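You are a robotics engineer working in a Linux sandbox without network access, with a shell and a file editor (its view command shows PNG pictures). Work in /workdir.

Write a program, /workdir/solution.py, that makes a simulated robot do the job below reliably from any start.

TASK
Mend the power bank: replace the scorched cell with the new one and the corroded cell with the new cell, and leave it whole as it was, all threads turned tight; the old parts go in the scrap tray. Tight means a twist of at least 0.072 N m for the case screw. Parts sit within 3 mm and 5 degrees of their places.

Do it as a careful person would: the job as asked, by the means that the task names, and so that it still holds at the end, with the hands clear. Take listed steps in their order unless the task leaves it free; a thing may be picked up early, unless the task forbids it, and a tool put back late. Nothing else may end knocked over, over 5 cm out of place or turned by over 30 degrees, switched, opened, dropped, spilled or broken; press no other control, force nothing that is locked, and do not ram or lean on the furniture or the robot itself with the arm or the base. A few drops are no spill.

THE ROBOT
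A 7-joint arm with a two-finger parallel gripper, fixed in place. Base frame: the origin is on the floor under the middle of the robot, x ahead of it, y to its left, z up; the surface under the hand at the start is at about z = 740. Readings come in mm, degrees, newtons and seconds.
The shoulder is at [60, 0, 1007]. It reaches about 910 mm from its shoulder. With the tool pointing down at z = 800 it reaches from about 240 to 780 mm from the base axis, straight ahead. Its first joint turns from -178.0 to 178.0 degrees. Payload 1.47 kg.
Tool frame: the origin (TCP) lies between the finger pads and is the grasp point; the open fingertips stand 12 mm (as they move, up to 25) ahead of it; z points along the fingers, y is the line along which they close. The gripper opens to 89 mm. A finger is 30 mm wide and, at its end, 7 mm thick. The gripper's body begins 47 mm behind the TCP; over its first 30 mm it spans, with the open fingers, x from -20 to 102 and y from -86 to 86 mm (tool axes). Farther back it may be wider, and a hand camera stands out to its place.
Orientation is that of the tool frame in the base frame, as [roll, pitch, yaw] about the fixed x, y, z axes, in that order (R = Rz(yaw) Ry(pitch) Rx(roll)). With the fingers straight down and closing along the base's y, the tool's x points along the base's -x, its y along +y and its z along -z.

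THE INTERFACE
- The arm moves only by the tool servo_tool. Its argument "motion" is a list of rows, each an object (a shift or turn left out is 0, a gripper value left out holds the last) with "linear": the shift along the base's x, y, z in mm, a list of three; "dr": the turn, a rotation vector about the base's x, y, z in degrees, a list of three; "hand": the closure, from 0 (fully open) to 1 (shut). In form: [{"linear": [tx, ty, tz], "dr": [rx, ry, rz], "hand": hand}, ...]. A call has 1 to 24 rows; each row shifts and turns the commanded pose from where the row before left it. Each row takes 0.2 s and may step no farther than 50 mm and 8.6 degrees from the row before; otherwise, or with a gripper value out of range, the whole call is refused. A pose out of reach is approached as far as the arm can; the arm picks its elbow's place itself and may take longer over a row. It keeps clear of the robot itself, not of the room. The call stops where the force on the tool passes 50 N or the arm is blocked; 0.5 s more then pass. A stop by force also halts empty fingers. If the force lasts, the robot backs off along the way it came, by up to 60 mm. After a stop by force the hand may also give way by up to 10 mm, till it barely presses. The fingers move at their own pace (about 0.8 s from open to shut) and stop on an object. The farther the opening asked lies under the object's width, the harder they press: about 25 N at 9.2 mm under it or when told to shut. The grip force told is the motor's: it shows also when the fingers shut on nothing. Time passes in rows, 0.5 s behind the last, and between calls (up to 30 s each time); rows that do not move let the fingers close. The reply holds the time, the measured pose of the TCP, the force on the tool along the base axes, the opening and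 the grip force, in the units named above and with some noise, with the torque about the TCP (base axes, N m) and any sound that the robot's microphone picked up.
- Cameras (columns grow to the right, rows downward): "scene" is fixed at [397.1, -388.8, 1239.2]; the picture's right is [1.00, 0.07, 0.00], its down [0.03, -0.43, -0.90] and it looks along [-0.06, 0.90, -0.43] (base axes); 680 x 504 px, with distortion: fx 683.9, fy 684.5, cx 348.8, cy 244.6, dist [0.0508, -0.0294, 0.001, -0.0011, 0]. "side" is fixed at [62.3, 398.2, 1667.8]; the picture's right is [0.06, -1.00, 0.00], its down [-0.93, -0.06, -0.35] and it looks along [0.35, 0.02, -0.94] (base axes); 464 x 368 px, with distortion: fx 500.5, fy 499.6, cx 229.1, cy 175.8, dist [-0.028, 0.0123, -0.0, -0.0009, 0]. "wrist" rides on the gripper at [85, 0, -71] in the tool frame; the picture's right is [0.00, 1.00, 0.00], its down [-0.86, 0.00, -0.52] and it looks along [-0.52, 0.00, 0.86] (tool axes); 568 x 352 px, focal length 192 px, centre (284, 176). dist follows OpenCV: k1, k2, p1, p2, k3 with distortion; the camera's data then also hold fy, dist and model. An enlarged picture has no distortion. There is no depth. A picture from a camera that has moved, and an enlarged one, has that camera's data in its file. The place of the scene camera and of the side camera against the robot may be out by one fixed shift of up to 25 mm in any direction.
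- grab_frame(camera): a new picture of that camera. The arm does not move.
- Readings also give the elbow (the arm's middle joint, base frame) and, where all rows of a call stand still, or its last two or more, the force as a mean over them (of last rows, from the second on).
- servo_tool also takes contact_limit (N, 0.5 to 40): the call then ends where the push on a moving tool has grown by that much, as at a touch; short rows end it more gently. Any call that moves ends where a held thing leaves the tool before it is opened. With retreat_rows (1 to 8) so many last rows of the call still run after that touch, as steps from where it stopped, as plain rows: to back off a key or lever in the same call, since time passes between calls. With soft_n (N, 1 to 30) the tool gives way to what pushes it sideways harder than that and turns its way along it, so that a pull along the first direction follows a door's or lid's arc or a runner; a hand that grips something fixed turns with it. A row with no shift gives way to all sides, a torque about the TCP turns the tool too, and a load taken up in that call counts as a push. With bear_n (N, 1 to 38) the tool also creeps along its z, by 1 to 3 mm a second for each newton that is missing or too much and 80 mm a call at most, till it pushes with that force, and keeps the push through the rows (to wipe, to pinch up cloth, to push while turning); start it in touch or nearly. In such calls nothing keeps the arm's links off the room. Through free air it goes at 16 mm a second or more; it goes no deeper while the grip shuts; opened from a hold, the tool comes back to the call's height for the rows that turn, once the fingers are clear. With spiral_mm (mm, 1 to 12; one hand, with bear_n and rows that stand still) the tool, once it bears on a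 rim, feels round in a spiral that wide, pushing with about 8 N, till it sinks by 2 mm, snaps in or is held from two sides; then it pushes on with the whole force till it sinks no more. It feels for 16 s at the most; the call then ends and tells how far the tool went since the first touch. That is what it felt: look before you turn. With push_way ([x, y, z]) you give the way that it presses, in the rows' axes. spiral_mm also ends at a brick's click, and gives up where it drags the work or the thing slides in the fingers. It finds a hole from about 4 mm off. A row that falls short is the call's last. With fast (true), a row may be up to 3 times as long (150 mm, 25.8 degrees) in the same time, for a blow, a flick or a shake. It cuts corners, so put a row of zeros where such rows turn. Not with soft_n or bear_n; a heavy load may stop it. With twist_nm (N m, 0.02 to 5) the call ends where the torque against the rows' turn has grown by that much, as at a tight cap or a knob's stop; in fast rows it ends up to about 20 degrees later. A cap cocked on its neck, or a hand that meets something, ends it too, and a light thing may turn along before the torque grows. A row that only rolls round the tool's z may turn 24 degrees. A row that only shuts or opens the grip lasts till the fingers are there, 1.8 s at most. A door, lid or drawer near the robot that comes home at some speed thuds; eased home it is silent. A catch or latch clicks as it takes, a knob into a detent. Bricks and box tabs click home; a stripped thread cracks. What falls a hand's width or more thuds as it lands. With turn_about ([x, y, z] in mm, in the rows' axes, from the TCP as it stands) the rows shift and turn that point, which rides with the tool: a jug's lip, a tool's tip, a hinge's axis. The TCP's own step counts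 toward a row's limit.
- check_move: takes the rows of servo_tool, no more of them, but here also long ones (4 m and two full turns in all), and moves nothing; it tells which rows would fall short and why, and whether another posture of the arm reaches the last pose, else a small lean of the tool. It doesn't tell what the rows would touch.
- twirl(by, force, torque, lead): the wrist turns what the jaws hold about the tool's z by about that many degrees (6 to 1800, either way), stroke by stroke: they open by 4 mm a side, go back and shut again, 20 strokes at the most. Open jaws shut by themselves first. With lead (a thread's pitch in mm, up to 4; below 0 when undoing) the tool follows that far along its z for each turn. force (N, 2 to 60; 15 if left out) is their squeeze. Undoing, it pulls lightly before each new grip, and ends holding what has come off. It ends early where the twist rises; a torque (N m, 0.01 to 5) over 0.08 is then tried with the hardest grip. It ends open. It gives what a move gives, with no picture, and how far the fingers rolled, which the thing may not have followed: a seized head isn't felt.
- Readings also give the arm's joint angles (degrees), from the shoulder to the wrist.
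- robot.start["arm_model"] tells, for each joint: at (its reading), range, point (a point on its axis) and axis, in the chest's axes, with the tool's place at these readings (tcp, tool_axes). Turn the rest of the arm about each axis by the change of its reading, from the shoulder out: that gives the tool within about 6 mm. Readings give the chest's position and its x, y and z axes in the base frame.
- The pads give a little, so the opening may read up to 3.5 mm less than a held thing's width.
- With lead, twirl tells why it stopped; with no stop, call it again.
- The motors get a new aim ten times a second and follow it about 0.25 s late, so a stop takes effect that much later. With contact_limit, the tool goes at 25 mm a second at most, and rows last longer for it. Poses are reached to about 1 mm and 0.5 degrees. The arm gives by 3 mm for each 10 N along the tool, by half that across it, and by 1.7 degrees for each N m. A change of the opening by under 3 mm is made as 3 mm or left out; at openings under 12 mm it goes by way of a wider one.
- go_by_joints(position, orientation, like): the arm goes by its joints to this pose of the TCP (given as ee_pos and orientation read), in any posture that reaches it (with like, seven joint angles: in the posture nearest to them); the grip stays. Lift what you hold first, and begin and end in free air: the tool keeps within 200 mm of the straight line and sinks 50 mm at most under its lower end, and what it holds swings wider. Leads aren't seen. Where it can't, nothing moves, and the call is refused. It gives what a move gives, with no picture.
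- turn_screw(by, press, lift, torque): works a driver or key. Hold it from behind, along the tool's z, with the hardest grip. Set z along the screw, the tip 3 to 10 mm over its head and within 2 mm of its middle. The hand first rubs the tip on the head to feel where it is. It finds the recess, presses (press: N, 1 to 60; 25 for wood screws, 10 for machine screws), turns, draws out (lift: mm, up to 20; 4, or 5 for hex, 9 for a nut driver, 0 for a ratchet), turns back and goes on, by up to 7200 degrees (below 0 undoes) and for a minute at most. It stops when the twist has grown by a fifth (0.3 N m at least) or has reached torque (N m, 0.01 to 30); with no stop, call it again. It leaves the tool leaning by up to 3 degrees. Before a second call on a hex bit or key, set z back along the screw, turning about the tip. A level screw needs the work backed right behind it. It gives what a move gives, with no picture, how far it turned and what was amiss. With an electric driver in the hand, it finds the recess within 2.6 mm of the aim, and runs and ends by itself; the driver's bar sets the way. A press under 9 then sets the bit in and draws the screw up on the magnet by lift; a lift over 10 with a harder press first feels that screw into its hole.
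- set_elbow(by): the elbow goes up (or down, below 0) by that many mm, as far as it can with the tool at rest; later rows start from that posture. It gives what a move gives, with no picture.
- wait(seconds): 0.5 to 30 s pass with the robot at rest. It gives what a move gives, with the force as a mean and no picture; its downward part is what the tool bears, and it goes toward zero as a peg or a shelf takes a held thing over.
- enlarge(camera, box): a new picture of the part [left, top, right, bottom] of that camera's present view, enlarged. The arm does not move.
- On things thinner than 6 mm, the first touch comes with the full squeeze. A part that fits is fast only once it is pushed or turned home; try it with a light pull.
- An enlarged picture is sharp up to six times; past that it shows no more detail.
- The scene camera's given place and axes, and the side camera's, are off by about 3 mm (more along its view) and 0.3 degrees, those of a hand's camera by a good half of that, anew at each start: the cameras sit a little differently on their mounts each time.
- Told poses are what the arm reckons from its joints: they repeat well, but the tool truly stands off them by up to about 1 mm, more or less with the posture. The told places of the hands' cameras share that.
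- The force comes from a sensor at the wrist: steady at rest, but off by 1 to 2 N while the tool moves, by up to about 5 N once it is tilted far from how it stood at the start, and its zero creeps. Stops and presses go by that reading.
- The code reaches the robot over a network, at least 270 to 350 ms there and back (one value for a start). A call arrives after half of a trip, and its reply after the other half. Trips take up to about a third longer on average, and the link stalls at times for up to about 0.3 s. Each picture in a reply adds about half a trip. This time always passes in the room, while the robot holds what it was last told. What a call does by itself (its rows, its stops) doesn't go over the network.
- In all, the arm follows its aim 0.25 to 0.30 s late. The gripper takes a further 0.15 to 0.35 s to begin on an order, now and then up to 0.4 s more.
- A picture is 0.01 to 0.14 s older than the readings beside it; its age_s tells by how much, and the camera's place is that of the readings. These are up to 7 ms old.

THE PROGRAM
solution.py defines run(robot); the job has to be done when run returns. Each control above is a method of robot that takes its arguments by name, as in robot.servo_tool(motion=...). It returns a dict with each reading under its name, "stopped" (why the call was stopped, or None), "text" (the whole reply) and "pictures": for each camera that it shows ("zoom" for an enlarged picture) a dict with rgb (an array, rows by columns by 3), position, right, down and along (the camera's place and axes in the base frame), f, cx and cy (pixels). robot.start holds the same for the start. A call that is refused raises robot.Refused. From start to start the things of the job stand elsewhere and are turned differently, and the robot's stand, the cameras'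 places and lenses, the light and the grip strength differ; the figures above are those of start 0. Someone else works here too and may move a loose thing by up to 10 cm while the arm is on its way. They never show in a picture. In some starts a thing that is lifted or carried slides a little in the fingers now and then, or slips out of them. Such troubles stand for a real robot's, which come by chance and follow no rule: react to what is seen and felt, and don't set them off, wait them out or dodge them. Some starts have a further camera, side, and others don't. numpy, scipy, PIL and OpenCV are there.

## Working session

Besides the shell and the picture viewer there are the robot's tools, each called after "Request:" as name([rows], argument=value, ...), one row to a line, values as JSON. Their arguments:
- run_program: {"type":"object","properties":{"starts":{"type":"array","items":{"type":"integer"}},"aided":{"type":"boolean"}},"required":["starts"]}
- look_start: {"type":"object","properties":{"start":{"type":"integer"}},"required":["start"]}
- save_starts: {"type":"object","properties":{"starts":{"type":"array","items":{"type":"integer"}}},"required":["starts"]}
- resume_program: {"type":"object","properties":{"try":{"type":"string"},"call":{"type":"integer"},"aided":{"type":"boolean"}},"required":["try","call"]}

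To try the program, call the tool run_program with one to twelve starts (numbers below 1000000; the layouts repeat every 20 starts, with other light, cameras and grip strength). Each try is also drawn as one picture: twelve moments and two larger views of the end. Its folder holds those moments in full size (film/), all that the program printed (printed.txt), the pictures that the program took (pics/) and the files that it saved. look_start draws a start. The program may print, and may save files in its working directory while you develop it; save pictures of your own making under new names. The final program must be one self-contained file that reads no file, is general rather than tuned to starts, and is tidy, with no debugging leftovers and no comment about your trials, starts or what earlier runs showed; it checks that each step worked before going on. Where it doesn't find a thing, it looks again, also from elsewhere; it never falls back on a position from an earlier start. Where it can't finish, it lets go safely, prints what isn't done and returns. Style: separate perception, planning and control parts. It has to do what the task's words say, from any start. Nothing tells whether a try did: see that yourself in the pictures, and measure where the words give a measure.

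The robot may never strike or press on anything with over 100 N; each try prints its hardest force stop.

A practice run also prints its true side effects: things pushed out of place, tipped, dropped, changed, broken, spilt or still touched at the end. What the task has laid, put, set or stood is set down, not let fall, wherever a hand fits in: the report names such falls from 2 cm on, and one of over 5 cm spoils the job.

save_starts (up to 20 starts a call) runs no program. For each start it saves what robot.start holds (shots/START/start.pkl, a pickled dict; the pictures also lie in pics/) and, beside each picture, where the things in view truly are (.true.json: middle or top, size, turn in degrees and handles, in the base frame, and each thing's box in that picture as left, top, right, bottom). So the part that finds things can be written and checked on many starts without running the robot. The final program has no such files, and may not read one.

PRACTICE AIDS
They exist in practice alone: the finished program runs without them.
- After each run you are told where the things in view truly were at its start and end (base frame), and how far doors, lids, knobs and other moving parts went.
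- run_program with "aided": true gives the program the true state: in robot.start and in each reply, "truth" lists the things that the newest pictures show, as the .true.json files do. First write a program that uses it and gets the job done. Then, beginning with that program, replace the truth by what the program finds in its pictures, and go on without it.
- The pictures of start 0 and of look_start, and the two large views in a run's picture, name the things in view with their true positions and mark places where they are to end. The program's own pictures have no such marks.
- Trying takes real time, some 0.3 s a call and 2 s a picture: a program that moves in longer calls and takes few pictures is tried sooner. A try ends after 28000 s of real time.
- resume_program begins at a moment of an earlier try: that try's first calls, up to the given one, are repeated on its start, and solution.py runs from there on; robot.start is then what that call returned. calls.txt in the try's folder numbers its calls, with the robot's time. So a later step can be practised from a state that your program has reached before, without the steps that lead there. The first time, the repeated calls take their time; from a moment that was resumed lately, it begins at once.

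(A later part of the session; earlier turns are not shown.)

```bash
cd /workdir && ls && wc -l src/*.py && cat dev/build.py && cat src/a_geometry.py
```

```text
dev
log.txt
pics
runs
shots
solution.py
src
src_028
src_038
src_047
src_old
start0
tmp
  221 src/a_geometry.py
  318 src/b_vision.py
  421 src/c_finders.py
  289 src/d_planning.py
  191 src/e_control.py
  546 src/f_skills.py
   86 src/g_job.py
 2072 total
import sys,glob
src=''.join(open(f).read() for f in sorted(glob.glob('/workdir/src/*.py')))
open('/workdir/dev/sol.py','w').write(src)
if len(sys.argv)>1 and sys.argv[1]=='final': open('/workdir/solution.py','w').write(src)
elif len(sys.argv)>1: open('/workdir/solution.py','w').write(src+'\n\n'+open('/workdir/dev/hooks.py').read()+''.join('\n\n'+open(f).read() for f in sys.argv[2:]))
"""Mends the power bank: opens it, changes the two bad cells, closes it and tightens its screws.

The file has five parts: geometry, perception, planning, control and the job itself.
Lengths are in mm, angles in degrees, forces in N and torques in N m.
"""
from contextlib import suppress
from functools import cache
from itertools import product

import cv2
import numpy as np
from scipy.ndimage import gaussian_filter1d, map_coordinates, maximum_filter1d
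from scipy.spatial.transform import Rotation


class Trouble(Exception):
    """A step that cannot be finished."""


class Setback(Exception):
    """A step that went wrong and can be tried again."""


class Stuck(Trouble):
    """A part that does not come away by a light pull."""


# ======================================================================================================================
# Geometry
# ======================================================================================================================

UP = np.array([0.0, 0.0, 1.0])


def turn(vector):
    """Rotation matrix of a rotation vector."""
    return Rotation.from_rotvec(np.array(vector, float), degrees=True).as_matrix()


def turn_of(matrix):
    return Rotation.from_matrix(matrix).as_rotvec(degrees=True)


def length(v):
    return float(np.linalg.norm(v))


def unit(v):
    v = np.asarray(v, float)
    return v / np.maximum(np.linalg.norm(v, axis=-1, keepdims=True), 1e-9)


def wrap(angle, period=360.0):
    return (angle + period / 2) % period - period / 2


def bearing(v):
    return float(np.degrees(np.arctan2(v[1], v[0])))


class Pose:
    """A rigid frame: origin p and axes R (columns). Calling it maps points out of the frame."""

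    def __init__(self, p=(0, 0, 0), R=None):
        self.p = np.array(p, float)
        self.R = np.eye(3) if R is None else np.array(R, float)

    @staticmethod
    def level(p, yaw):
        return Pose(p, turn([0, 0, yaw]))

    @staticmethod
    def down(p, yaw):
        """The tool with its fingers straight down and its camera towards yaw."""
        return Pose(p, turn([0, 0, yaw]) @ turn([180, 0, 0]))

    @staticmethod
    def pointing(p, way):
        """The frame with x along this way and y level."""
        return Pose.level(p, bearing(way)).nudged((0, 0, 0), (0, -np.degrees(np.arcsin(unit(way)[2])), 0))

    @staticmethod
    def rod(p, way):
        """The frame with z along this way and y level."""
        return Pose.pointing(p, way).nudged((0, 0, 0), (0, 90, 0))

    def __call__(self, points):
        return np.asarray(points, float) @ self.R.T + self.p

    def __mul__(self, other):
        return Pose(self(other.p), self.R @ other.R)

    def inv(self):
        return Pose(-self.R.T @ self.p, self.R.T)

    def shifted(self, d):
        """Moved along the outer frame's axes."""
        return Pose(self.p + d, self.R)

    def raised(self, dz):
        return self.shifted(dz * UP)

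    def at_height(self, z):
        return self.raised(z - self.p[2])

    def nudged(self, shift, spin=(0, 0, 0)):
        """Moved and turned in its own axes."""
        return self * Pose(shift, turn(spin))

    def along(self, yaw):
        """Turned by half a turn round its own z, if that brings it nearer to this yaw."""
        return self if abs(wrap(self.yaw - yaw)) <= 90 else self.nudged((0, 0, 0), (0, 0, 180))

    def swung(self, spin, about):
        """Turned in the outer frame's axes round a point."""
        R = turn(spin)
        return Pose(about + R @ (self.p - about), R @ self.R)

    @property
    def yaw(self):
        return bearing(self.R[:, 0])

    @property
    def tilt(self):
        """How far z is from the vertical, up or down."""
        return float(np.degrees(np.arccos(min(1.0, abs(self.R[2, 2])))))

    def near(self, other, distance, angle):
        return length(self.p - other.p) <= distance and length(turn_of(self.R @ other.R.T)) <= angle

    def stands(self, within=5.0):
        return self.R[2, 2] > 0 and self.tilt < within


class Box:
    """A block between two corners in a frame."""

    def __init__(self, pose, low, high):
        self.pose, self.low, self.high = pose, np.array(low, float), np.array(high, float)

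    @staticmethod
    def upright(pose, half, top, foot=0.0):
        return Box(pose, (-half[0], -half[1], foot), (half[0], half[1], top))

    def skin(self, step=1e3):
        """Points on its faces, no more than step apart: by default its corners."""
        axes = [np.linspace(a, b, int((b - a) / step) + 2) for a, b in zip(self.low, self.high)]
        points = np.stack(np.meshgrid(*axes), -1).reshape(-1, 3)
        return self.pose(points[((points == self.low) | (points == self.high)).any(1)])

    def distance(self, points):
        """How far the points are from it, seen from above."""
        local = self.pose.inv()(points)
        return np.linalg.norm(((local - np.clip(local, self.low, self.high)) @ self.pose.R.T)[:, :2], axis=1)

    def hides(self, eye, points):
        into = self.pose.inv()
        start = into(eye)
        way = into(points) - start
        way[np.abs(way) < 1e-9] = 1e-9
        a, b = (self.low - start) / way, (self.high - start) / way
        enter, leave = np.minimum(a, b).max(-1), np.maximum(a, b).min(-1)
        return (enter < leave) & (leave > 0) & (enter < 1 - 0.7 / np.linalg.norm(way, axis=-1))


# The robot.
SHOULDER = np.array([60.0, 0.0, 1007.0])
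TABLE = 740.0
WIDEST = 88.9
WRIST_BEHIND, WRIST_ASIDE, WRIST_NEAREST, STRETCH = 247.0, 76.0, 200.0, 632.0
CAMERA = Pose((85, 0, -71), np.array([(0, 1, 0), (-0.856, 0, -0.517), (-0.517, 0, 0.856)]).T)

# The power bank, in a frame on the table under its middle: x along it, y away from the robot.
FIXTURE_HALF, FIXTURE_TOP, LUG = (87.5, 33.7), 26.2, (21.0, 12.0, 5.0)
DECK, COVER_TOP = 40.0, 96.0
CASE_HALF = (69.5, 16.0)
POST_HALF, POST_TOP = (7.5, 12.0), 76.0
STANDOFF_TOP, STANDOFF_RADIUS = 92.0, 4.0
SCREWS = (-59.4, 59.4)
SOCKETS = (-42.4, -21.2, 0.0, 21.2, 42.4)
SOCKET_FLOOR = 10.0

# The loose parts, each in a frame at the middle of its underside.
COVER_HALF, COVER_HEIGHT = (69.45, 15.75), 56.0
PORT, PORT_HALF = 30.0, (6.5, 2.6)
BOARD_HALF, BOARD_THICKNESS, BOARD_HEIGHT, BOARD_HOLE = (66.0, 12.0), 1.6, 15.0, 5.3
COIL_WIDTH, PORT_WIDTH = 14.0, 14.0
CELL_RADIUS, CELL_HEM, CELL_SHOULDER, CELL_LENGTH = 8.0, 1.8, 63.1, 65.0
HEAD_WIDTH, HEAD_HEIGHT, RECESS, PITCH, THREAD = 9.0, 4.0, 2.3, 0.8, 4.85
DRIVER_LENGTH, SHANK_LENGTH, SHANK_RADIUS, HANDLE_WIDTH = 96.0, 43.0, 2.9, 33.0
COLLAR, COLLAR_RADIUS, CAP = 54.0, 13.3, 87.0

# The holder and the tray, each in a frame on the table under its middle.
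HOLDER_HALF, HOLDER_TOP, HOLDER_FLOOR = (60.0, 50.0), 30.0, 4.0
CELL_HOLES, DRIVER_HOLE = ((-30, -28), (30, -28)), (0, 28)
TRAY_HALF, TRAY_TOP, TRAY_FLOOR = (65.0, 50.0), 30.0, 2.0


def finger_tip(gap):
    """How far the fingertips stand ahead of the TCP at this opening."""
    return float(np.interp(gap, (0, 9, 24, 40, 55, 70, WIDEST), (24.3, 25.2, 25.2, 24.2, 22.4, 19.0, 12.0)))


def gripper_boxes(tool, gap):
    """Boxes round the fingers, their linkage and the gripper's body."""
    g, tip = gap / 2, finger_tip(gap)
    boxes = [Box(tool, (-30, -53, -85), (30, 53, -46)), Box(tool, (-58, -55, -250), (36, 55, -85))]
    for s in (-1, 1):
        for thickness, back, front in ((7.5, 24, 0), (14, 48, 7), (21, 60, 44), (37, 72, 56), (53, 120, 66)):
            ys = s * g, s * (g + thickness)
            boxes.append(Box(tool, (-16.5, min(ys), tip - back), (16.5, max(ys), tip - front)))
    return boxes


@cache
def hand_points(gap):
    """Points all over the hand, its camera and the wrist, in the tool's frame."""
    boxes = gripper_boxes(Pose(), gap) + [Box(Pose(), (36, -17, -145), (110, 17, -62))]
    return np.vstack([box.skin(6) for box in boxes] + [Box.upright(Pose(), (70, 70), -190, -310).skin(30)])
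```

```bash
cd /workdir && cat src/b_vision.py
```

```text
# ======================================================================================================================
# Perception: pictures, outlines and the two ways of matching them
# ======================================================================================================================

CUES = {
    'light': (1 / 3, 1 / 3, 1 / 3),
    'dark': (-1 / 3, -1 / 3, -1 / 3),
    'blue': (-1.0, 0.0, 1.0),
    'green': (-0.6, 1.0, -0.4),
    'yellow': (0.6, 0.4, -1.0),
    'red': (1.0, -0.6, -0.4),
    'any': (0.0, 0.0, 0.0),
}


def ramp(value, low, high):
    return np.clip((value - low) / (high - low), 0, 1)


def evidence(rgb, colour):
    """From 0 to 1: how surely white-balanced pixels have this colour."""
    (r, g, b), light = np.moveaxis(rgb, -1, 0), rgb.mean(-1)

    def over(one, other):
        return (one - other) / (one + other + 0.03)

    return {
        'blue': lambda: ramp(over(b, r), 0.15, 0.28),
        'navy': lambda: ramp(over(b, g), 0.1, 0.2) * ramp((r - g) / (np.abs(b - r) + 0.01), -0.27, -0.17),
        'brown': lambda: ramp(over(r, b), 0.1, 0.22),
        'red': lambda: ramp(over(r, g), 0.27, 0.37),
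        'dull': lambda: np.maximum(ramp(over(g, 0.85 * b + 0.15 * r), 0.015, 0.04) * ramp(-light, -0.85, -0.65),
                                   ramp(over(g, (r + b) / 2), 0.015, 0.035)),
        'green': lambda: ramp(over(g, r), 0.03, 0.09) * ramp(over(g, b), 0.02, 0.06),
        'teal': lambda: ramp(over(g, r), 0.07, 0.13) * ramp(over(g, b), -0.09, -0.03),
        'yellow': lambda: ramp(over(g, b), 0.2, 0.32) * ramp(over(g, r), -0.2, -0.14),
        'black': lambda: ramp(-light, -0.6, -0.35),
        'dark': lambda: ramp(-light, -0.9, -0.3) * ramp(-np.abs(over(b, r)), -0.25, -0.15),
    }[colour]()


class Outline:
    """Points on edges, each with its tangent, its outward way and the colour step across it."""

    def __init__(self, points, tangents, outward, cue):
        self.points = np.asarray(points, float).reshape(-1, 3)
        self.tangents, self.outward, self.cue = (
            np.broadcast_to(np.asarray(a, float), self.points.shape)
            for a in (tangents, outward, CUES[cue] if isinstance(cue, str) else cue))

    def parts(self):
        return self.points, self.tangents, self.outward, self.cue

    def __add__(self, other):
        return Outline(*(np.vstack(pair) for pair in zip(self.parts(), other.parts())))

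    def __getitem__(self, keep):
        return Outline(*(a[keep] for a in self.parts()))

    def facing(self, eye, towards=True):
        return self[((self.outward * (eye - self.points)).sum(1) > 0) == towards]


def joined(outlines):
    return Outline(*(np.vstack(parts) for parts in zip(*(outline.parts() for outline in outlines))))


def segment(a, b, outward, cue, step=2.0):
    a, b = np.array(a, float), np.array(b, float)
    n = max(2, int(length(b - a) / step))
    return Outline(a + np.outer((np.arange(n) + 0.5) / n, b - a), unit(b - a), outward, cue)


def rectangle(centre, half, cue, trim=1.0, step=2.0):
    (x, y, z), (a, b) = centre, half
    return joined(segment((x - a + trim, y + s * b, z), (x + a - trim, y + s * b, z), (0, s, 0), cue, step)
                  + segment((x + s * a, y - b + trim, z), (x + s * a, y + b - trim, z), (s, 0, 0), cue, step)
                  for s in (-1, 1))


def circle(centre, radius, cue, n=24):
    a = np.arange(n) * 2 * np.pi / n
    outward = np.stack([np.cos(a), np.sin(a), 0 * a], 1)
    return Outline(centre + radius * outward, np.cross(UP, outward), outward, cue)


def rings(radius, heights, n=4):
    return np.vstack([circle((0, 0, z), radius, 'any', n).points for z in heights])


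def flanks(foot, height, radius, eye, cue, step=2.0):
    """The two sides of an upright cylinder as seen from eye."""
    foot = np.array(foot, float)
    sight = (eye - foot) * [1, 1, 0]
    angle = np.degrees(np.arccos(min(1.0, radius / max(length(sight), 1e-6))))
    ways = [turn([0, 0, s * angle]) @ unit(sight) for s in (-1, 1)]
    return joined(segment(foot + radius * w, foot + radius * w + height * UP, w, cue, step) for w in ways)


def told_camera(picture):
    axes = np.array([picture['right'], picture['down'], picture['along']]).T
    return Pose(picture['position'], Rotation.from_matrix(axes).as_matrix())


class View:
    """A picture, white-balanced so that the bare table is 1, with its camera and the boxes that block its sight."""

    def __init__(self, picture, camera, white=None, boxes=(), tool=None):
        self.camera, self.boxes, self.tool = camera, list(boxes), tool
        self.f = picture['f']
        self.centre = np.array([picture['cx'], picture['cy']]) - 0.5
        self.k = picture.get('dist', (0, 0))[:2]
        self.raw = np.asarray(picture['rgb'], np.float32)
        if white is None:
            brightness = self.raw.sum(-1)
            white = np.median(self.raw[brightness >= np.percentile(brightness, 65)], axis=0)
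        self.rgb = self.raw / np.maximum(white, 1)
        self.size = np.array(self.raw.shape[1::-1])

    def project(self, points, camera=None):
        local = (camera or self.camera).inv()(points)
        flat = local[..., :2] / np.maximum(local[..., 2:], 1e-3)
        r2 = np.minimum((flat ** 2).sum(-1, keepdims=True), 1.0)
        return self.centre + self.f * flat * (1 + self.k[0] * r2 + self.k[1] * r2 ** 2)

    def shows(self, points, boxes=()):
        pixels = self.project(points)
        seen = np.all((pixels > 2) & (pixels < self.size - 3), axis=-1)
        for box in self.boxes + list(boxes):
            seen[seen] = ~box.hides(self.camera.p, points[seen])
        return seen

    def colours(self, pixels, image=None):
        image = self.rgb if image is None else image
        where = [pixels[..., 1], pixels[..., 0]]
        return np.stack([map_coordinates(image[..., c], where, order=1, mode='nearest') for c in range(3)], -1)

    def from_above(self, centre, radius, step):
        """The level plane through centre as a map: its points, their colours and which of them are in sight."""
        axis = np.arange(-radius, radius + step / 2, step)
        points = np.stack(np.meshgrid(axis, axis, [0.0]), -1)[:, :, 0] + centre
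        spread = 0.4 * step * self.f / length(centre - self.camera.p)
        smooth = cv2.GaussianBlur(self.rgb, (0, 0), max(0.5, spread))
        return points, self.colours(self.project(points), smooth), self.shows(points)

    def blobs(self, colour, near, step):
        """The evidence for a colour, with print and gloss filled in and without areas too wide for a loose part."""
        scale = self.f / length(near - self.camera.p)
        small, wide = (np.ones((2 * int(size * scale / 2) + 1,) * 2) for size in (6, 55))
        image = cv2.morphologyEx(evidence(self.rgb, colour).astype(np.float32), cv2.MORPH_CLOSE, small)
        return cv2.GaussianBlur(cv2.morphologyEx(image, cv2.MORPH_TOPHAT, wide), (0, 0), max(0.5, 0.3 * step * scale))

    def normals(self, pose, outline):
        """Pixels of the outline's points and its outward normals there."""
        pixels = self.project(pose(outline.points))
        along = unit(self.project(pose(outline.points + 0.1 * outline.tangents)) - pixels)
        normal = np.stack([-along[:, 1], along[:, 0]], 1)
        outward = self.project(pose(outline.points + 0.1 * outline.outward)) - pixels
        return pixels, normal * np.where((normal * outward).sum(1) < 0, -1, 1)[:, None]

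    def edges(self, pose, outline, reach):
        """The best colour step within reach of each outline point: its pixel, normal, weight and pixels per mm."""
        pixels, normal = self.normals(pose, outline)
        scale = self.f / np.linalg.norm(pose(outline.points) - self.camera.p, axis=1)
        span = np.maximum(reach * scale, 1.5)
        steps = np.arange(-2 * np.ceil(span.max()) - 6, 2 * np.ceil(span.max()) + 7) / 2
        line = pixels[:, None] + steps[None, :, None] * normal[:, None]
        side = np.stack([-normal[:, 1], normal[:, 0]], 1)[:, None]
        profile = sum(self.colours(line + k * side) for k in (-1, 0, 1)) / 3
        slope = -2 * gaussian_filter1d(profile, 1.8, axis=1, order=1, mode='nearest')
        strength = np.where(outline.cue.any(1)[:, None], (slope * outline.cue[:, None]).sum(-1),
                            np.sqrt((slope ** 2).mean(-1)))
        peak = (strength >= np.roll(strength, 1, 1)) & (strength >= np.roll(strength, -1, 1))
        near = np.clip(1 - 0.6 * (steps / span[:, None]) ** 2, 0, 1) * (np.abs(steps) <= span[:, None])
        merit = np.sqrt(np.maximum(strength, 0)) * near * peak
        best = np.clip(merit.argmax(1), 1, len(steps) - 2)
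        before, top, after = (strength[np.arange(len(best)), best + k] for k in (-1, 0, 1))
        offset = steps[best] + 0.25 * np.clip((before - after) / np.minimum(before - 2 * top + after, -1e-9), -1, 1)
        weight = ramp(top, 0.006, 0.026) * (merit.max(1) > 0)
        return pixels + offset[:, None] * normal, normal, weight, scale


def fit(place, sigma, reaches):
    """Fits outlines to the edges in pictures by the parameters x, each of them held to 0 by its sigma.

    place(x) lists (view, camera, pose, outline, boxes that hide it). Returns x and the share of edge points met.
    """
    sigma = np.array(sigma, float)
    x = np.zeros(len(sigma))
    share = 0.0
    for reach in reaches:
        found = {}
        for k, (view, camera, pose, outline, boxes) in enumerate(place(x)):
            view.camera = camera
            outline = outline[view.shows(pose(outline.points), boxes)]
            if len(outline.points):
                found[k] = (outline.points, *view.edges(pose, outline, reach))
        if sum(len(f[0]) for f in found.values()) < 8:
            return x, 0.0

        def misses(x):
            placed = place(x)
            return np.concatenate([
                ((placed[k][0].project(placed[k][2](points), placed[k][1]) - pixels) * normal).sum(1) / scale
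                for k, (points, pixels, normal, _, scale) in found.items()])

        weight = np.concatenate([f[3] for f in found.values()])
        miss = misses(x)
        slope = np.stack([(misses(x + 0.01 * e) - miss) / 0.01 for e in np.eye(len(x))], 1)
        for _ in range(4):
            w = np.sqrt(weight / (1 + (miss / (0.3 * reach)) ** 2)) / 0.4
            x = x - np.linalg.lstsq(np.vstack([slope * w[:, None], np.diag(1 / sigma)]),
                                    np.concatenate([miss * w, x / sigma]), rcond=None)[0]
            miss = misses(x)
        share = float(np.mean((np.abs(miss) < reach) & (weight > 0.2)))
    return x, share


def fit_pose(views, guess, model, sigma, reaches=(3.0, 1.5, 0.8, 0.6), pivot=None, boxes=()):
    """Refines a thing's pose. model(eye) gives its outline; sigma holds three shifts and three turns of the pivot."""
    outlines = [model(guess.inv()(view.camera.p)) for view in views]
    pivot = pivot or guess
    rest = pivot.inv() * guess

    def pose(x):
        return pivot.nudged(x[:3], x[3:]) * rest

    x, share = fit(lambda x: [(v, v.camera, pose(x), o, boxes) for v, o in zip(views, outlines)], sigma, reaches)
    return pose(x), share


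def search(views, centre, radius, colour, pattern, size, step=2.0, yaws=range(0, 180, 3), count=1):
    """The best places, within radius of centre and at its height, for a pattern of one colour: (score, pose) each.

    pattern(x, y) is above 0 where the colour belongs and below 0 where it must not be; size is its radius.
    """
    maps = [view.from_above(np.asarray(centre, float), radius + size, step) for view in views]
    points = maps[0][0]
    found = np.mean([evidence(rgb, colour) * seen for _, rgb, seen in maps], 0).astype(np.float32)
    axis = np.arange(-np.ceil(size / step), np.ceil(size / step) + 1) * step
    x, y = np.meshgrid(axis, axis)
    scores = []
    for yaw in np.radians(yaws):
        signs = pattern(x * np.cos(yaw) + y * np.sin(yaw), y * np.cos(yaw) - x * np.sin(yaw))
        kernel = (signs > 0) / np.sum(signs > 0) - (signs < 0) / np.sum(signs < 0)
        scores.append(cv2.filter2D(found, -1, kernel.astype(np.float32), borderType=cv2.BORDER_CONSTANT))
    best = np.where(np.linalg.norm(points - centre, axis=-1) <= radius, np.max(scores, 0), -1)
    places = []
    for _ in range(count):
        i, j = np.unravel_index(best.argmax(), best.shape)
        places.append((float(best[i, j]), Pose.level(points[i, j], yaws[int(np.argmax([s[i, j] for s in scores]))])))
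        best[np.linalg.norm(points - points[i, j], axis=-1) < size] = -1
    return places


def slab(half, rim, hollow=(0, 0)):
    """The pattern of a rectangle with a bare rim round it, and its radius."""
    def pattern(x, y):
        beyond = np.maximum(np.abs(x) - half[0], np.abs(y) - half[1])
        inside = (beyond <= 0) & ((np.abs(x) >= hollow[0]) | (np.abs(y) >= hollow[1]))
        return 1.0 * inside - ((beyond > 0) & (beyond <= rim))
    return pattern, length(np.add(half, rim))


class Cloud:
    """For each point in the space over the table, from -1 to 1: how well the pictures agree that it has a colour.

    A picture has no say on what the boxes hide in it, and none for the colour where one of the alike lies behind.
    """

    def __init__(self, views, centre, radius, step, colour, boxes, alike):
        self.low, self.step = np.array([centre[0] - radius, centre[1] - radius, TABLE - 6]), step
        shape = (np.array([2 * radius, 2 * radius, max(125, centre[2] + 60 - TABLE)]) / step).astype(int)
        self.points = self.low + step * np.indices(shape).reshape(3, -1).T
        found = [map_coordinates(view.blobs(colour, centre, step), view.project(self.points).T[::-1], order=1)
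                 for view in views]
        likely = np.sum(found, 0) > 0.8
        points, votes = self.points[likely], np.where(likely, 0.0, -1.0)
        for view, share in zip(views, found):
            vote, eye = (2 * share[likely] - 1) * view.shows(points, boxes), view.camera.p
            for box in alike:
                vote[vote > 0] *= ~box.hides(eye, 3 * points[vote > 0] - 2 * eye)
            votes[likely] += vote / len(views)
        self.votes = votes.reshape(shape)

    def at(self, points):
        return map_coordinates(self.votes, np.moveaxis((points - self.low) / self.step, -1, 0), order=1, cval=-1)

    def match(self, marks, blanks, corners):
        """Poses over the table that put the marks on the colour and the blanks off it: (score, pose), best first."""
        def merit(p, R):
            on, off, ends = (p[:, None] + (a - middle) @ R.transpose(0, 2, 1) for a in (marks, blanks, corners))
            sunk = np.maximum(TABLE - 3 - ends[..., 2].min(1), 0)
            return self.at(on).mean(1) - np.maximum(self.at(off), 0).mean(1) - 0.02 * sunk

        def jitter(size):
            return random.normal(0, size, (len(p), 3)) * random.random((len(p), 1))

        random, middle, n = np.random.default_rng(0), marks.mean(0), 4000
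        weight = np.maximum(self.votes.ravel(), 1e-4) ** 2
        p = self.points[random.choice(len(weight), n, p=weight / weight.sum())]
        R = turn(random.uniform(-180, 180, (n, 1)) * UP) @ turn(jitter(70))
        p = p - np.einsum('nij,nj->ni', R, random.choice(marks, n) - middle)
        score = merit(p, R)
        for size in 0.97 ** np.arange(90):
            keep = np.argsort(-score)[:max(250, int(0.9 * len(score)))]
            p, R, score = p[keep], R[keep], score[keep]
            shifted, swung = p + jitter(8 * size), turn(jitter(20 * size)) @ R
            new = merit(shifted, swung)
            better = new > score
            p[better], R[better], score[better] = shifted[better], swung[better], new[better]
        found = []
        for k in np.argsort(-score):
            if all(length(p[k] - pose(middle)) > 30 for _, pose in found):
                found.append((float(score[k]), Pose(p[k] - R[k] @ middle, R[k])))
        return found
```

```bash
cd /workdir && cat src/c_finders.py
```

```text
# ======================================================================================================================
# Perception: the bench
# ======================================================================================================================

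LEVEL = 0.02  # sigma of what a thing's support does not let change


def fixture_candidates(views):
    """Places that look like the blue fixture in far pictures, the likeliest first."""
    places = [place for view in views for place in search(
        [view], (*SHOULDER[:2], TABLE + 18), 800, 'blue', *slab(FIXTURE_HALF, 40), 6.0, range(0, 180, 15), 2)]
    backed = [(sum(s for s, other in places if length(other.p - pose.p) < 70) + score, pose) for score, pose in places]
    chosen = []
    for score, pose in sorted(backed, key=lambda place: -place[0]):
        if score > 0.2 and all(length(other.p - pose.p) > 100 for other in chosen):
            chosen.append(pose)
    return chosen


def fixture_outline(eye):
    return rectangle((0, 0, FIXTURE_TOP), FIXTURE_HALF, 'blue', 2, 3).facing(eye, False)


def closed_bank(frame):
    return [Box.upright(frame, np.add(COVER_HALF, 1.5), COVER_TOP + 1, FIXTURE_TOP - 5)]


def find_fixture(view, near):
    """The bank's frame from a picture taken above it, with y away from the robot, or None."""
    (score, pose), = search([view], (*near[:2], TABLE + FIXTURE_TOP), 200, 'blue', *slab(FIXTURE_HALF, 12, (78, 22)))
    if score < 0.4:
        return None
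    frame = pose.at_height(TABLE).along(bearing(pose.p - SHOULDER) - 90)
    frame, share = fit_pose([view], frame, fixture_outline, (9, 9, LEVEL, LEVEL, LEVEL, 5), (8, 5, 4),
                            boxes=closed_bank(frame))
    return Pose.level(frame.p, frame.yaw) if share > 0.5 else None


def table_white(view, frame):
    """The colour of the bare table round the fixture."""
    points = frame(rectangle((0, 0, 0), np.add(FIXTURE_HALF, 45), 'any', step=4).points)
    return np.median(view.colours(view.project(points[view.shows(points)]), view.raw), axis=0)


def bare_table(view, frame, radius=380, step=5.0):
    """Points on the table round the frame, and for each the distance to the nearest place that is not bare."""
    points, rgb, seen = view.from_above(frame.p, radius, step)
    light = rgb.mean(-1)
    bare = seen & (light > 0.62) & (np.ptp(rgb, axis=-1) < 0.13 * light)
    return points, step * cv2.distanceTransform(np.pad(bare, 1).astype('uint8'), cv2.DIST_L2, 5)[1:-1, 1:-1]


def calibrate(views, cameras, frame, height_sigma):
    """Fits the hand camera's mount, the fixture and the case together, to pictures from several sides.

    Returns the mount's error, the fixture's frame, the case's frame and the share of edges met.
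    """
    outlines = [fixture_outline(frame.inv()(camera.p)) for camera in cameras]
    top = Cover.outline(None)

    def frames(x):
        fixture = frame.nudged(x[6:9], (0, 0, x[9]))
        return fixture, fixture.nudged((x[10], x[11], 0), (0, 0, x[12]))

    def place(x):
        fixture, case = frames(x)
        placed = []
        for view, camera, outline in zip(views, cameras, outlines):
            camera = camera.nudged(x[:3], x[3:6])
            placed += [(view, camera, fixture, outline, closed_bank(case)), (view, camera, case.raised(DECK), top, ())]
        return placed

    x, share = fit(place, (2, 2, 2, 0.6, 0.3, 0.3, 4, 4, height_sigma, 1, 1, 1, 0.5), (6, 4, 2, 1, 0.6))
    return (x[:6], *frames(x), share)


def standoff_outline(eye):
    return joined(circle((x, 0, STANDOFF_TOP), STANDOFF_RADIUS, 'yellow').facing(eye, False)
                  + circle((x, 0, STANDOFF_TOP), 2.3, 'dark', 16)
                  + flanks((x, 0, POST_TOP + 3), 12, STANDOFF_RADIUS, eye, 'yellow', 1.5) for x in SCREWS)


def find_case(view, near):
    """The open case's frame by its two brass standoffs, or None."""
    case, share = fit_pose([view], near, standoff_outline, (1, 1, LEVEL, LEVEL, LEVEL, 0.5), (2.5, 1.5, 1, 0.6))
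    return Pose.level(case.p, case.yaw) if share > 0.4 else None


def spot_holder(view, frame):
    """Roughly where the block with the new cells is, by the yellow cap of the screwdriver in it, or None."""
    (score, pose), = search([view], frame((0, 0, DRIVER_LENGTH - 7)), 380, 'yellow', *slab((14, 14), 16), 4.0, [0])
    return Pose(pose.p, frame.R).at_height(frame.p[2]) if score > 0.4 else None


def find_holder(view, near):
    """The block's frame from a picture taken above it, turned as nearly as can be like near, or None."""
    def outline(eye):
        return rectangle((0, 0, HOLDER_TOP), HOLDER_HALF, 'dark', 2, 3).facing(eye, False)

    (_, pose), = search([view], near((0, 0, HOLDER_TOP)), 55, 'dark', *slab(HOLDER_HALF, 6, (54, 44)))
    pose, share = fit_pose([view], pose.at_height(near.p[2]), outline, (5, 5, LEVEL, LEVEL, LEVEL, 3), (6, 4, 2, 1))
    return Pose.level(pose.p, pose.yaw).along(near.yaw) if share > 0.7 else None


def find_tray(view, near, radius):
    """The red tray's frame, at near or within radius of it and turned as nearly as can be like it, or None."""
    def outline(eye):
        return rectangle((0, 0, TRAY_TOP), TRAY_HALF, 'red', 12, 3).facing(eye, False)

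    (score, spot), = search([view], near((0, 0, 0.8 * TRAY_TOP)), radius, 'red', *slab(TRAY_HALF, 15), 3.0)
    fits = [fit_pose([view], guess, outline, (8, 8, LEVEL, LEVEL, LEVEL, 6), (10, 7, 4, 2))
            for guess in (near, spot.at_height(near.p[2]))]
    pose, share = max(fits, key=lambda fit: fit[1])
    return Pose.level(pose.p, pose.yaw).along(near.yaw) if score > 0.2 and share > 0.7 else None


def find_cap(view, near, yaw):
    """The middle of the screwdriver's cap from above, turned so that y crosses its flats, near to this yaw."""
    points, rgb, seen = view.from_above(near, 32, 0.25)
    count, labels, stats, _ = cv2.connectedComponentsWithStats(((evidence(rgb, 'yellow') > 0.5) & seen).astype('uint8'))
    if count < 2 or not 700 < stats[1:, cv2.CC_STAT_AREA].max() * 0.25 ** 2 < 1400:
        return None
    cap = points[labels == 1 + stats[1:, cv2.CC_STAT_AREA].argmax()]
    across = min(yaw + np.arange(-45, 45), key=lambda a: np.ptp(cap @ turn([0, 0, a])[:, 1]))
    local = cap @ turn([0, 0, across])
    return Pose.level(turn([0, 0, across]) @ (local.min(0) + local.max(0)) / 2, across)


def find_tip(view, reach):
    """The held screwdriver's tip in the tool's frame, seen against something light; reach is its z there."""
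    axis = np.arange(-16, 16, 0.1)
    points = np.stack(np.meshgrid(axis, axis, [reach]), -1)[:, :, 0]
    light = view.colours(view.project(view.tool(points))).mean(-1)
    dark = (light < 0.55 * np.percentile(light, 80)) & view.shows(view.tool(points.reshape(-1, 3))).reshape(light.shape)
    count, labels, stats, _ = cv2.connectedComponentsWithStats(dark.astype('uint8'))
    blades = [k for k in range(1, count) if stats[k, cv2.CC_STAT_AREA] > 800 and 45 < stats[k, cv2.CC_STAT_HEIGHT] < 95]
    if not blades:
        return None
    blade = min((points[labels == k] for k in blades), key=lambda blade: abs(blade[:, 1].mean()))
    end = blade[:, 0].max()
    return np.array([end - 0.8, blade[blade[:, 0] > end - 5, 1].mean(), reach])


# ======================================================================================================================
# Perception: the loose parts
# ======================================================================================================================

CELL_COLOURS = {'good': 'navy', 'scorched': 'brown', 'corroded': 'teal'}


class Part:
    """A loose part: its shape, its looks and where it is thought to be.

    Its colour shows at its marks and not at its blanks. rested is where it was last picked up or put down,
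    and hunted the pose at which it was last seen from four sides.
    """

    half = height = colour = marks = blanks = None
    reaches = (4.0, 2.5, 1.5, 1.0, 0.7)

    def __init__(self, name, pose):
        self.name, self.pose, self.rested, self.hunted, self.lost = name, pose, pose, None, False

    def boxes(self, pose):
        return [Box.upright(pose, self.half, self.height)]

    def skin(self, pose, step=1e3):
        return np.vstack([box.skin(step) for box in self.boxes(pose)])

    @property
    def middle(self):
        return self.pose((0, 0, self.height / 2))

    def sits_at(self, place):
        return length(self.pose.p - place.p) < 2 and self.pose.stands(3)

    def patches(self, eye):
        return self.marks

    def shown(self, view, pose, boxes, colour):
        """From 0 to 1: how much of a colour a picture shows on it at this pose."""
        points = pose(self.patches(pose.inv()(view.camera.p)))
        points = points[view.shows(points, boxes)]
        return float(evidence(view.colours(view.project(points)), colour).mean()) if len(points) else 0.0

    def looks_right(self, view, pose, boxes):
        return self.shown(view, pose, boxes, self.colour) > 0.25

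    def spots(self, views, near, bench, radius, step):
        """Where it seems to be by its colour, in pictures from several sides: (score, pose), the likeliest first."""
        def borne(pose):
            skin = self.skin(pose, 10)
            return skin[:, 2].min() < TABLE + 12 or min(box.distance(skin).min() for box in boxes) < 8

        boxes = bench.boxes(self)
        alike = [box for other in bench.parts if other is not self and self.colour in (other.colour, 'dull')
                 for box in other.boxes(other.pose)]
        cloud = Cloud(views, near, radius, step, self.colour, boxes + bench.backdrop(), alike)
        spots = cloud.match(self.marks, self.blanks, self.skin(Pose()))
        return sorted(((score - 0.3 * (not borne(pose)), pose) for score, pose in spots), key=lambda spot: -spot[0])

    def attitudes(self, pose):
        """Poses that its colour alone does not tell from this one."""
        middle = self.marks.mean(0)
        return [Pose.pointing(pose(middle), pose.R[:, 0]).nudged((0, 0, 0), (roll, 0, 0)).nudged(-middle)
                for roll in (0, 12, -12, 25, -25, 40, -40, 60, -60, 90, -90)]


class Cover(Part):
    half, height, colour = COVER_HALF, COVER_HEIGHT, 'black'
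    marks = np.array([(s * PORT + x, 0, COVER_HEIGHT) for s in (-1, 1) for x in (-3, 0, 3)])

    def boxes(self, pose):
        heads = [Box.upright(pose.nudged((x, 0, 0)), (HEAD_WIDTH / 2,) * 2, COVER_HEIGHT + HEAD_HEIGHT + THREAD)
                 for x in SCREWS]
        return super().boxes(pose) + heads

    def spots(self, views, near, bench, radius, step):
        """It is as grey as the table, so it is only known standing, by the two ports in its top."""
        def pattern(x, y):
            beyond = np.maximum(np.abs(np.abs(x) - PORT) - PORT_HALF[0], np.abs(y) - PORT_HALF[1])
            return 1.0 * (beyond < -0.5) - ((beyond > 3) & (np.abs(x) < 50) & (np.abs(y) < 12))

        top = (*near[:2], bench.fixture.p[2] + COVER_HEIGHT)
        fits = [fit_pose(views, pose.raised(-COVER_HEIGHT), self.outline, (3, 3, LEVEL, LEVEL, LEVEL, 3), self.reaches)
                for _, pose in search(views, top, radius, 'black', pattern, 52, step / 2, count=6)]
        return sorted(((share, pose) for pose, share in fits), key=lambda spot: -spot[0])

    @staticmethod
    def outline(eye):
        ports = joined(rectangle((s * PORT, 0, COVER_HEIGHT), PORT_HALF, 'dark', 0.8, 1) for s in (-1, 1))
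        return ports + rectangle((0, 0, COVER_HEIGHT), COVER_HALF, 'any', 5, 3)


class Board(Part):
    half, height, colour = BOARD_HALF, BOARD_HEIGHT, 'green'
    marks = np.array(list(product(range(-63, 64, 6), (-9.5, 9.5), [BOARD_THICKNESS])))
    blanks = rectangle((0, 0, BOARD_THICKNESS), np.add(BOARD_HALF, 7), 'any', step=12).points

    @staticmethod
    def outline(eye):
        edge = rectangle((0, 0, BOARD_THICKNESS), BOARD_HALF, 'green', 1.5, 3)
        near = ((edge.outward * (eye - edge.points)).sum(1) > 0)[:, None]
        holes = joined(circle((x, 0, BOARD_THICKNESS), BOARD_HOLE, np.negative(CUES['green']), 16) for x in SCREWS)
        outline = Outline(edge.points - near * BOARD_THICKNESS * UP, *edge.parts()[1:]) + holes.facing(eye)
        for x, half in ((-PORT, (PORT_WIDTH / 2, 4)), (0, (COIL_WIDTH / 2,) * 2), (PORT, (PORT_WIDTH / 2, 4))):
            outline = outline[~Box.upright(Pose((x, 0, 0)), half, BOARD_HEIGHT).hides(eye, outline.points)]
        return outline


class Rod(Part):
    """A part that is round about its z."""

    def attitudes(self, pose):
        middle = self.marks.mean(0)
        return [Pose.rod(pose(middle), way * pose.R[:, 2]).nudged(shift * UP - middle)
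                for way, shift in ((1, 0), (-1, 0), (1, 6), (1, -6))]


class Cell(Rod):
    """A cell, with z towards its plus end. The old ones are dull, and take on the colour of what is round them."""

    half, height = (CELL_RADIUS, CELL_RADIUS), CELL_LENGTH
    marks = rings(4.5, np.linspace(6, CELL_LENGTH - 6, 10))
    blanks = np.vstack([rings(14, (12, 32, 52), 6), rings(3, (-6, CELL_LENGTH + 6))])

    def __init__(self, name, pose):
        super().__init__(name, pose)
        self.colour = 'navy'

    def looks_right(self, view, pose, boxes):
        return self.colour == 'dull' or super().looks_right(view, pose, boxes)

    @staticmethod
    def outline(eye):
        outline = flanks((0, 0, 2), CELL_SHOULDER - 4, CELL_RADIUS, eye, 'any', 1.5)
        for z, way in ((CELL_SHOULDER, 1), (CELL_HEM, -1)):
            rim = circle((0, 0, z), CELL_RADIUS, 'any', 40)
            outline += rim if way * (eye[2] - z) > 0 else rim.facing(eye)
        return outline

    def patches(self, eye, heights=range(4, 62, 2), step=15):
        ways = [turn([0, 0, angle]) @ unit(eye * [1, 1, 0]) for angle in range(-60, 61, step)]
        return np.array([CELL_RADIUS * way + z * UP for z in heights for way in ways])

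    def polarity(self, view, pose, boxes):
        """Above 0 if the print lies as it should: the plus sign and the text's start, not their mirror images."""
        heights = np.concatenate([np.arange(56.5, 60.5, 0.5), np.arange(10.5, 14.5, 0.5)])
        contrast, seen = [], True
        for zs in (heights, CELL_HEM + CELL_SHOULDER - heights):
            points = pose(self.patches(pose.inv()(view.camera.p), zs, 3))
            red = view.colours(view.project(points))[:, 0].reshape(len(zs), -1)
            contrast.append(np.maximum(red - gaussian_filter1d(red, 8, axis=1), 0))
            seen = seen & view.shows(points, boxes).reshape(red.shape)
        return float(np.mean((contrast[0] - contrast[1]) * seen))


class Driver(Rod):
    """The screwdriver, in a frame at its tip with z up its shank and y across two flats of its handle."""

    half, height, colour = (SHANK_RADIUS, SHANK_RADIUS), DRIVER_LENGTH, 'yellow'
    reaches = (8.0, 6.0, 4.0, 2.5, 1.6)
    marks = rings(7, (COLLAR - 8, COLLAR - 4, CAP + 2, CAP + 5))
    blanks = np.vstack([rings(25, (COLLAR - 6, CAP + 3), 6), rings(4, (SHANK_LENGTH - 12, 70, DRIVER_LENGTH + 10))])

    def boxes(self, pose):
        return [Box.upright(pose, self.half, SHANK_LENGTH),
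                Box.upright(pose, (HANDLE_WIDTH / 2,) * 2, DRIVER_LENGTH, SHANK_LENGTH)]

    @staticmethod
    def outline(eye):
        across = 0.5 * unit(np.cross(UP, eye))
        outline = (segment(-across, across, -UP, 'dark', 0.08) + flanks((0, 0, 4), 24, SHANK_RADIUS, eye, 'any', 1.5)
                   + flanks((0, 0, CAP - 18), 18, HANDLE_WIDTH / 2 + 0.4, eye, 'any', 1.5))
        for z, radius, way in ((COLLAR, COLLAR_RADIUS, UP), (CAP, HANDLE_WIDTH / 2 + 0.4, -UP)):
            seam = circle((0, 0, z), radius, 'any', 48).facing(eye)
            outline += Outline(seam.points, seam.tangents, way, 'yellow')
        return outline

    def looks_right(self, view, pose, boxes):
        return True

    def attitudes(self, pose):
        """Standing, it hides its collar: so it may also stand or lean under the yellow that was found."""
        ways = [UP] + [turn([0, 0, yaw]) @ turn([15, 0, 0]) @ UP for yaw in range(0, 360, 60)]
        cap = max(pose([(0, 0, COLLAR - 6), (0, 0, CAP + 3)]), key=lambda end: end[2])
        standing = [Pose.rod(cap, way).nudged((0, 0, -CAP)).at_height(TABLE) for way in ways]
        return super().attitudes(pose) + standing


class Bench:
    """What is known of the things on the table."""

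    def __init__(self, fixture):
        self.fixture = self.case = fixture
        self.holder = self.tray = self.table = None
        self.parts = []

    def add(self, part):
        self.parts.append(part)
        return part

    def socket(self, x):
        return self.case.nudged((x, 0, SOCKET_FLOOR))

    def boxes(self, without=None):
        boxes = [Box.upright(self.fixture, FIXTURE_HALF, FIXTURE_TOP), Box.upright(self.case, CASE_HALF, DECK),
                 Box.upright(self.holder, HOLDER_HALF, HOLDER_TOP), Box.upright(self.tray, TRAY_HALF, TRAY_FLOOR)]
        for frame, (a, _) in ((self.fixture, FIXTURE_HALF), (self.holder, HOLDER_HALF)):
            boxes.append(Box.upright(frame, (a + LUG[0], LUG[1]), LUG[2]))
        for s, x in zip((-1, 1), SCREWS):
            post, (a, b) = self.case.nudged((x, 0, 0)), TRAY_HALF
            boxes += [Box.upright(post, POST_HALF, POST_TOP), Box.upright(post, (STANDOFF_RADIUS,) * 2, STANDOFF_TOP),
                      Box.upright(self.tray.nudged((s * (a - 2), 0, 0)), (2, b), TRAY_TOP),
                      Box.upright(self.tray.nudged((0, s * (b - 2), 0)), (a, 2), TRAY_TOP)]
        return boxes + [box for part in self.parts if part is not without for box in part.boxes(part.pose)]

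    def backdrop(self):
        """Steps that cover the leaflet, which leans back behind the fixture and beside the tray."""
        tray = self.fixture.inv()(self.tray.p)
        left = tray[0] + 150 if tray[1] > 40 else -450
        return [Box(self.fixture, (left, 110 + 22 * k, 0), (450, 400, 53 * (k + 1))) for k in range(5)]

    def on_table(self, pose):
        return pose.stands() and abs(pose.p[2] - self.fixture.p[2]) < 3

    def in_tray(self, part):
        x, y, z = self.tray.inv()(part.middle)
        return abs(x) < TRAY_HALF[0] - 5 and abs(y) < TRAY_HALF[1] - 5 and z < TRAY_FLOOR + part.height / 2 + 3


def cell_kinds(view, bench):
    """What stands in each socket, seen from the side: 'good', 'scorched', 'corroded' or None."""
    deck, kinds = [Box.upright(bench.case, CASE_HALF, DECK + 4)], []
    for x in SOCKETS:
        shares = {kind: Cell(kind, None).shown(view, bench.socket(x), deck, CELL_COLOURS[kind]) for kind in CELL_COLOURS}
        kind = max(shares, key=shares.get)
        kinds.append(kind if shares[kind] > 0.25 else None)
    return kinds


def find_resting(views, part, near, boxes):
    """The pose of a part that rests about at near, or None."""
    spin = LEVEL if isinstance(part, Cell) and near.tilt < 45 else 3
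    pose, share = fit_pose(views, near, part.outline, (4, 4, LEVEL, LEVEL, LEVEL, spin), part.reaches,
                           Pose(near((0, 0, part.height / 2))), boxes)
    fits = share > (0.82 if len(views) == 1 else 0.74)
    return pose if fits and any(part.looks_right(view, pose, boxes) for view in views) else None


def find_fallen(views, part, near, bench):
    """The pose of a part that lies in any way near a point, from close pictures of several sides, or None."""
    boxes, middle = bench.boxes(part), part.marks.mean(0)
    score, rough = part.spots(views, near, bench, 90, 2.0)[0]
    sigma = (3, 3, 3, 5, 5, LEVEL if isinstance(part, Rod) else 5)
    fits = [fit_pose(views, guess, part.outline, sigma, part.reaches, guess.nudged(middle), boxes)
            for guess in part.attitudes(rough)]
    pose, share = max(fits, key=lambda fit: fit[1])
    if score < 0.4 or share < 0.65:
        return None
    if not isinstance(part, Rod):
        pose = pose.along(part.pose.yaw)
    if isinstance(part, Cell) and sum(part.polarity(view, pose, boxes) for view in views) < 0:
        pose = pose.nudged((0, 0, CELL_HEM + CELL_SHOULDER), (180, 0, 0))
    if bench.on_table(pose):
        flat = Pose.level(pose.p, bench.fixture.yaw if isinstance(part, Rod) else pose.yaw)
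        return find_resting(views, part, flat.at_height(bench.fixture.p[2]), boxes) or pose
    return pose


def find_held(view, part, held, boxes):
    """A held part's pose in the tool's frame, or None. From held it may have slid down and swung between the pads."""
    pads, fits = view.tool.nudged((0, 0, 12)), []
    for drop, swing in product((0, 5, 10, 15, 20), (0, 7, -7, 15, -15)):
        guess = (view.tool * held).swung(swing * pads.R[:, 1], pads.p).raised(-drop)
        pose, share = fit_pose([view], guess, part.outline, (1.5, 0.2, 3, 0.2, 2, 0.2), part.reaches, pads, boxes)
        if share > 0.75 and part.looks_right(view, pose, boxes):
            fits.append((share - 0.001 * drop - 0.002 * abs(swing), view.tool.inv() * pose))
    return max(fits, key=lambda fit: fit[0])[1] if fits else None
```

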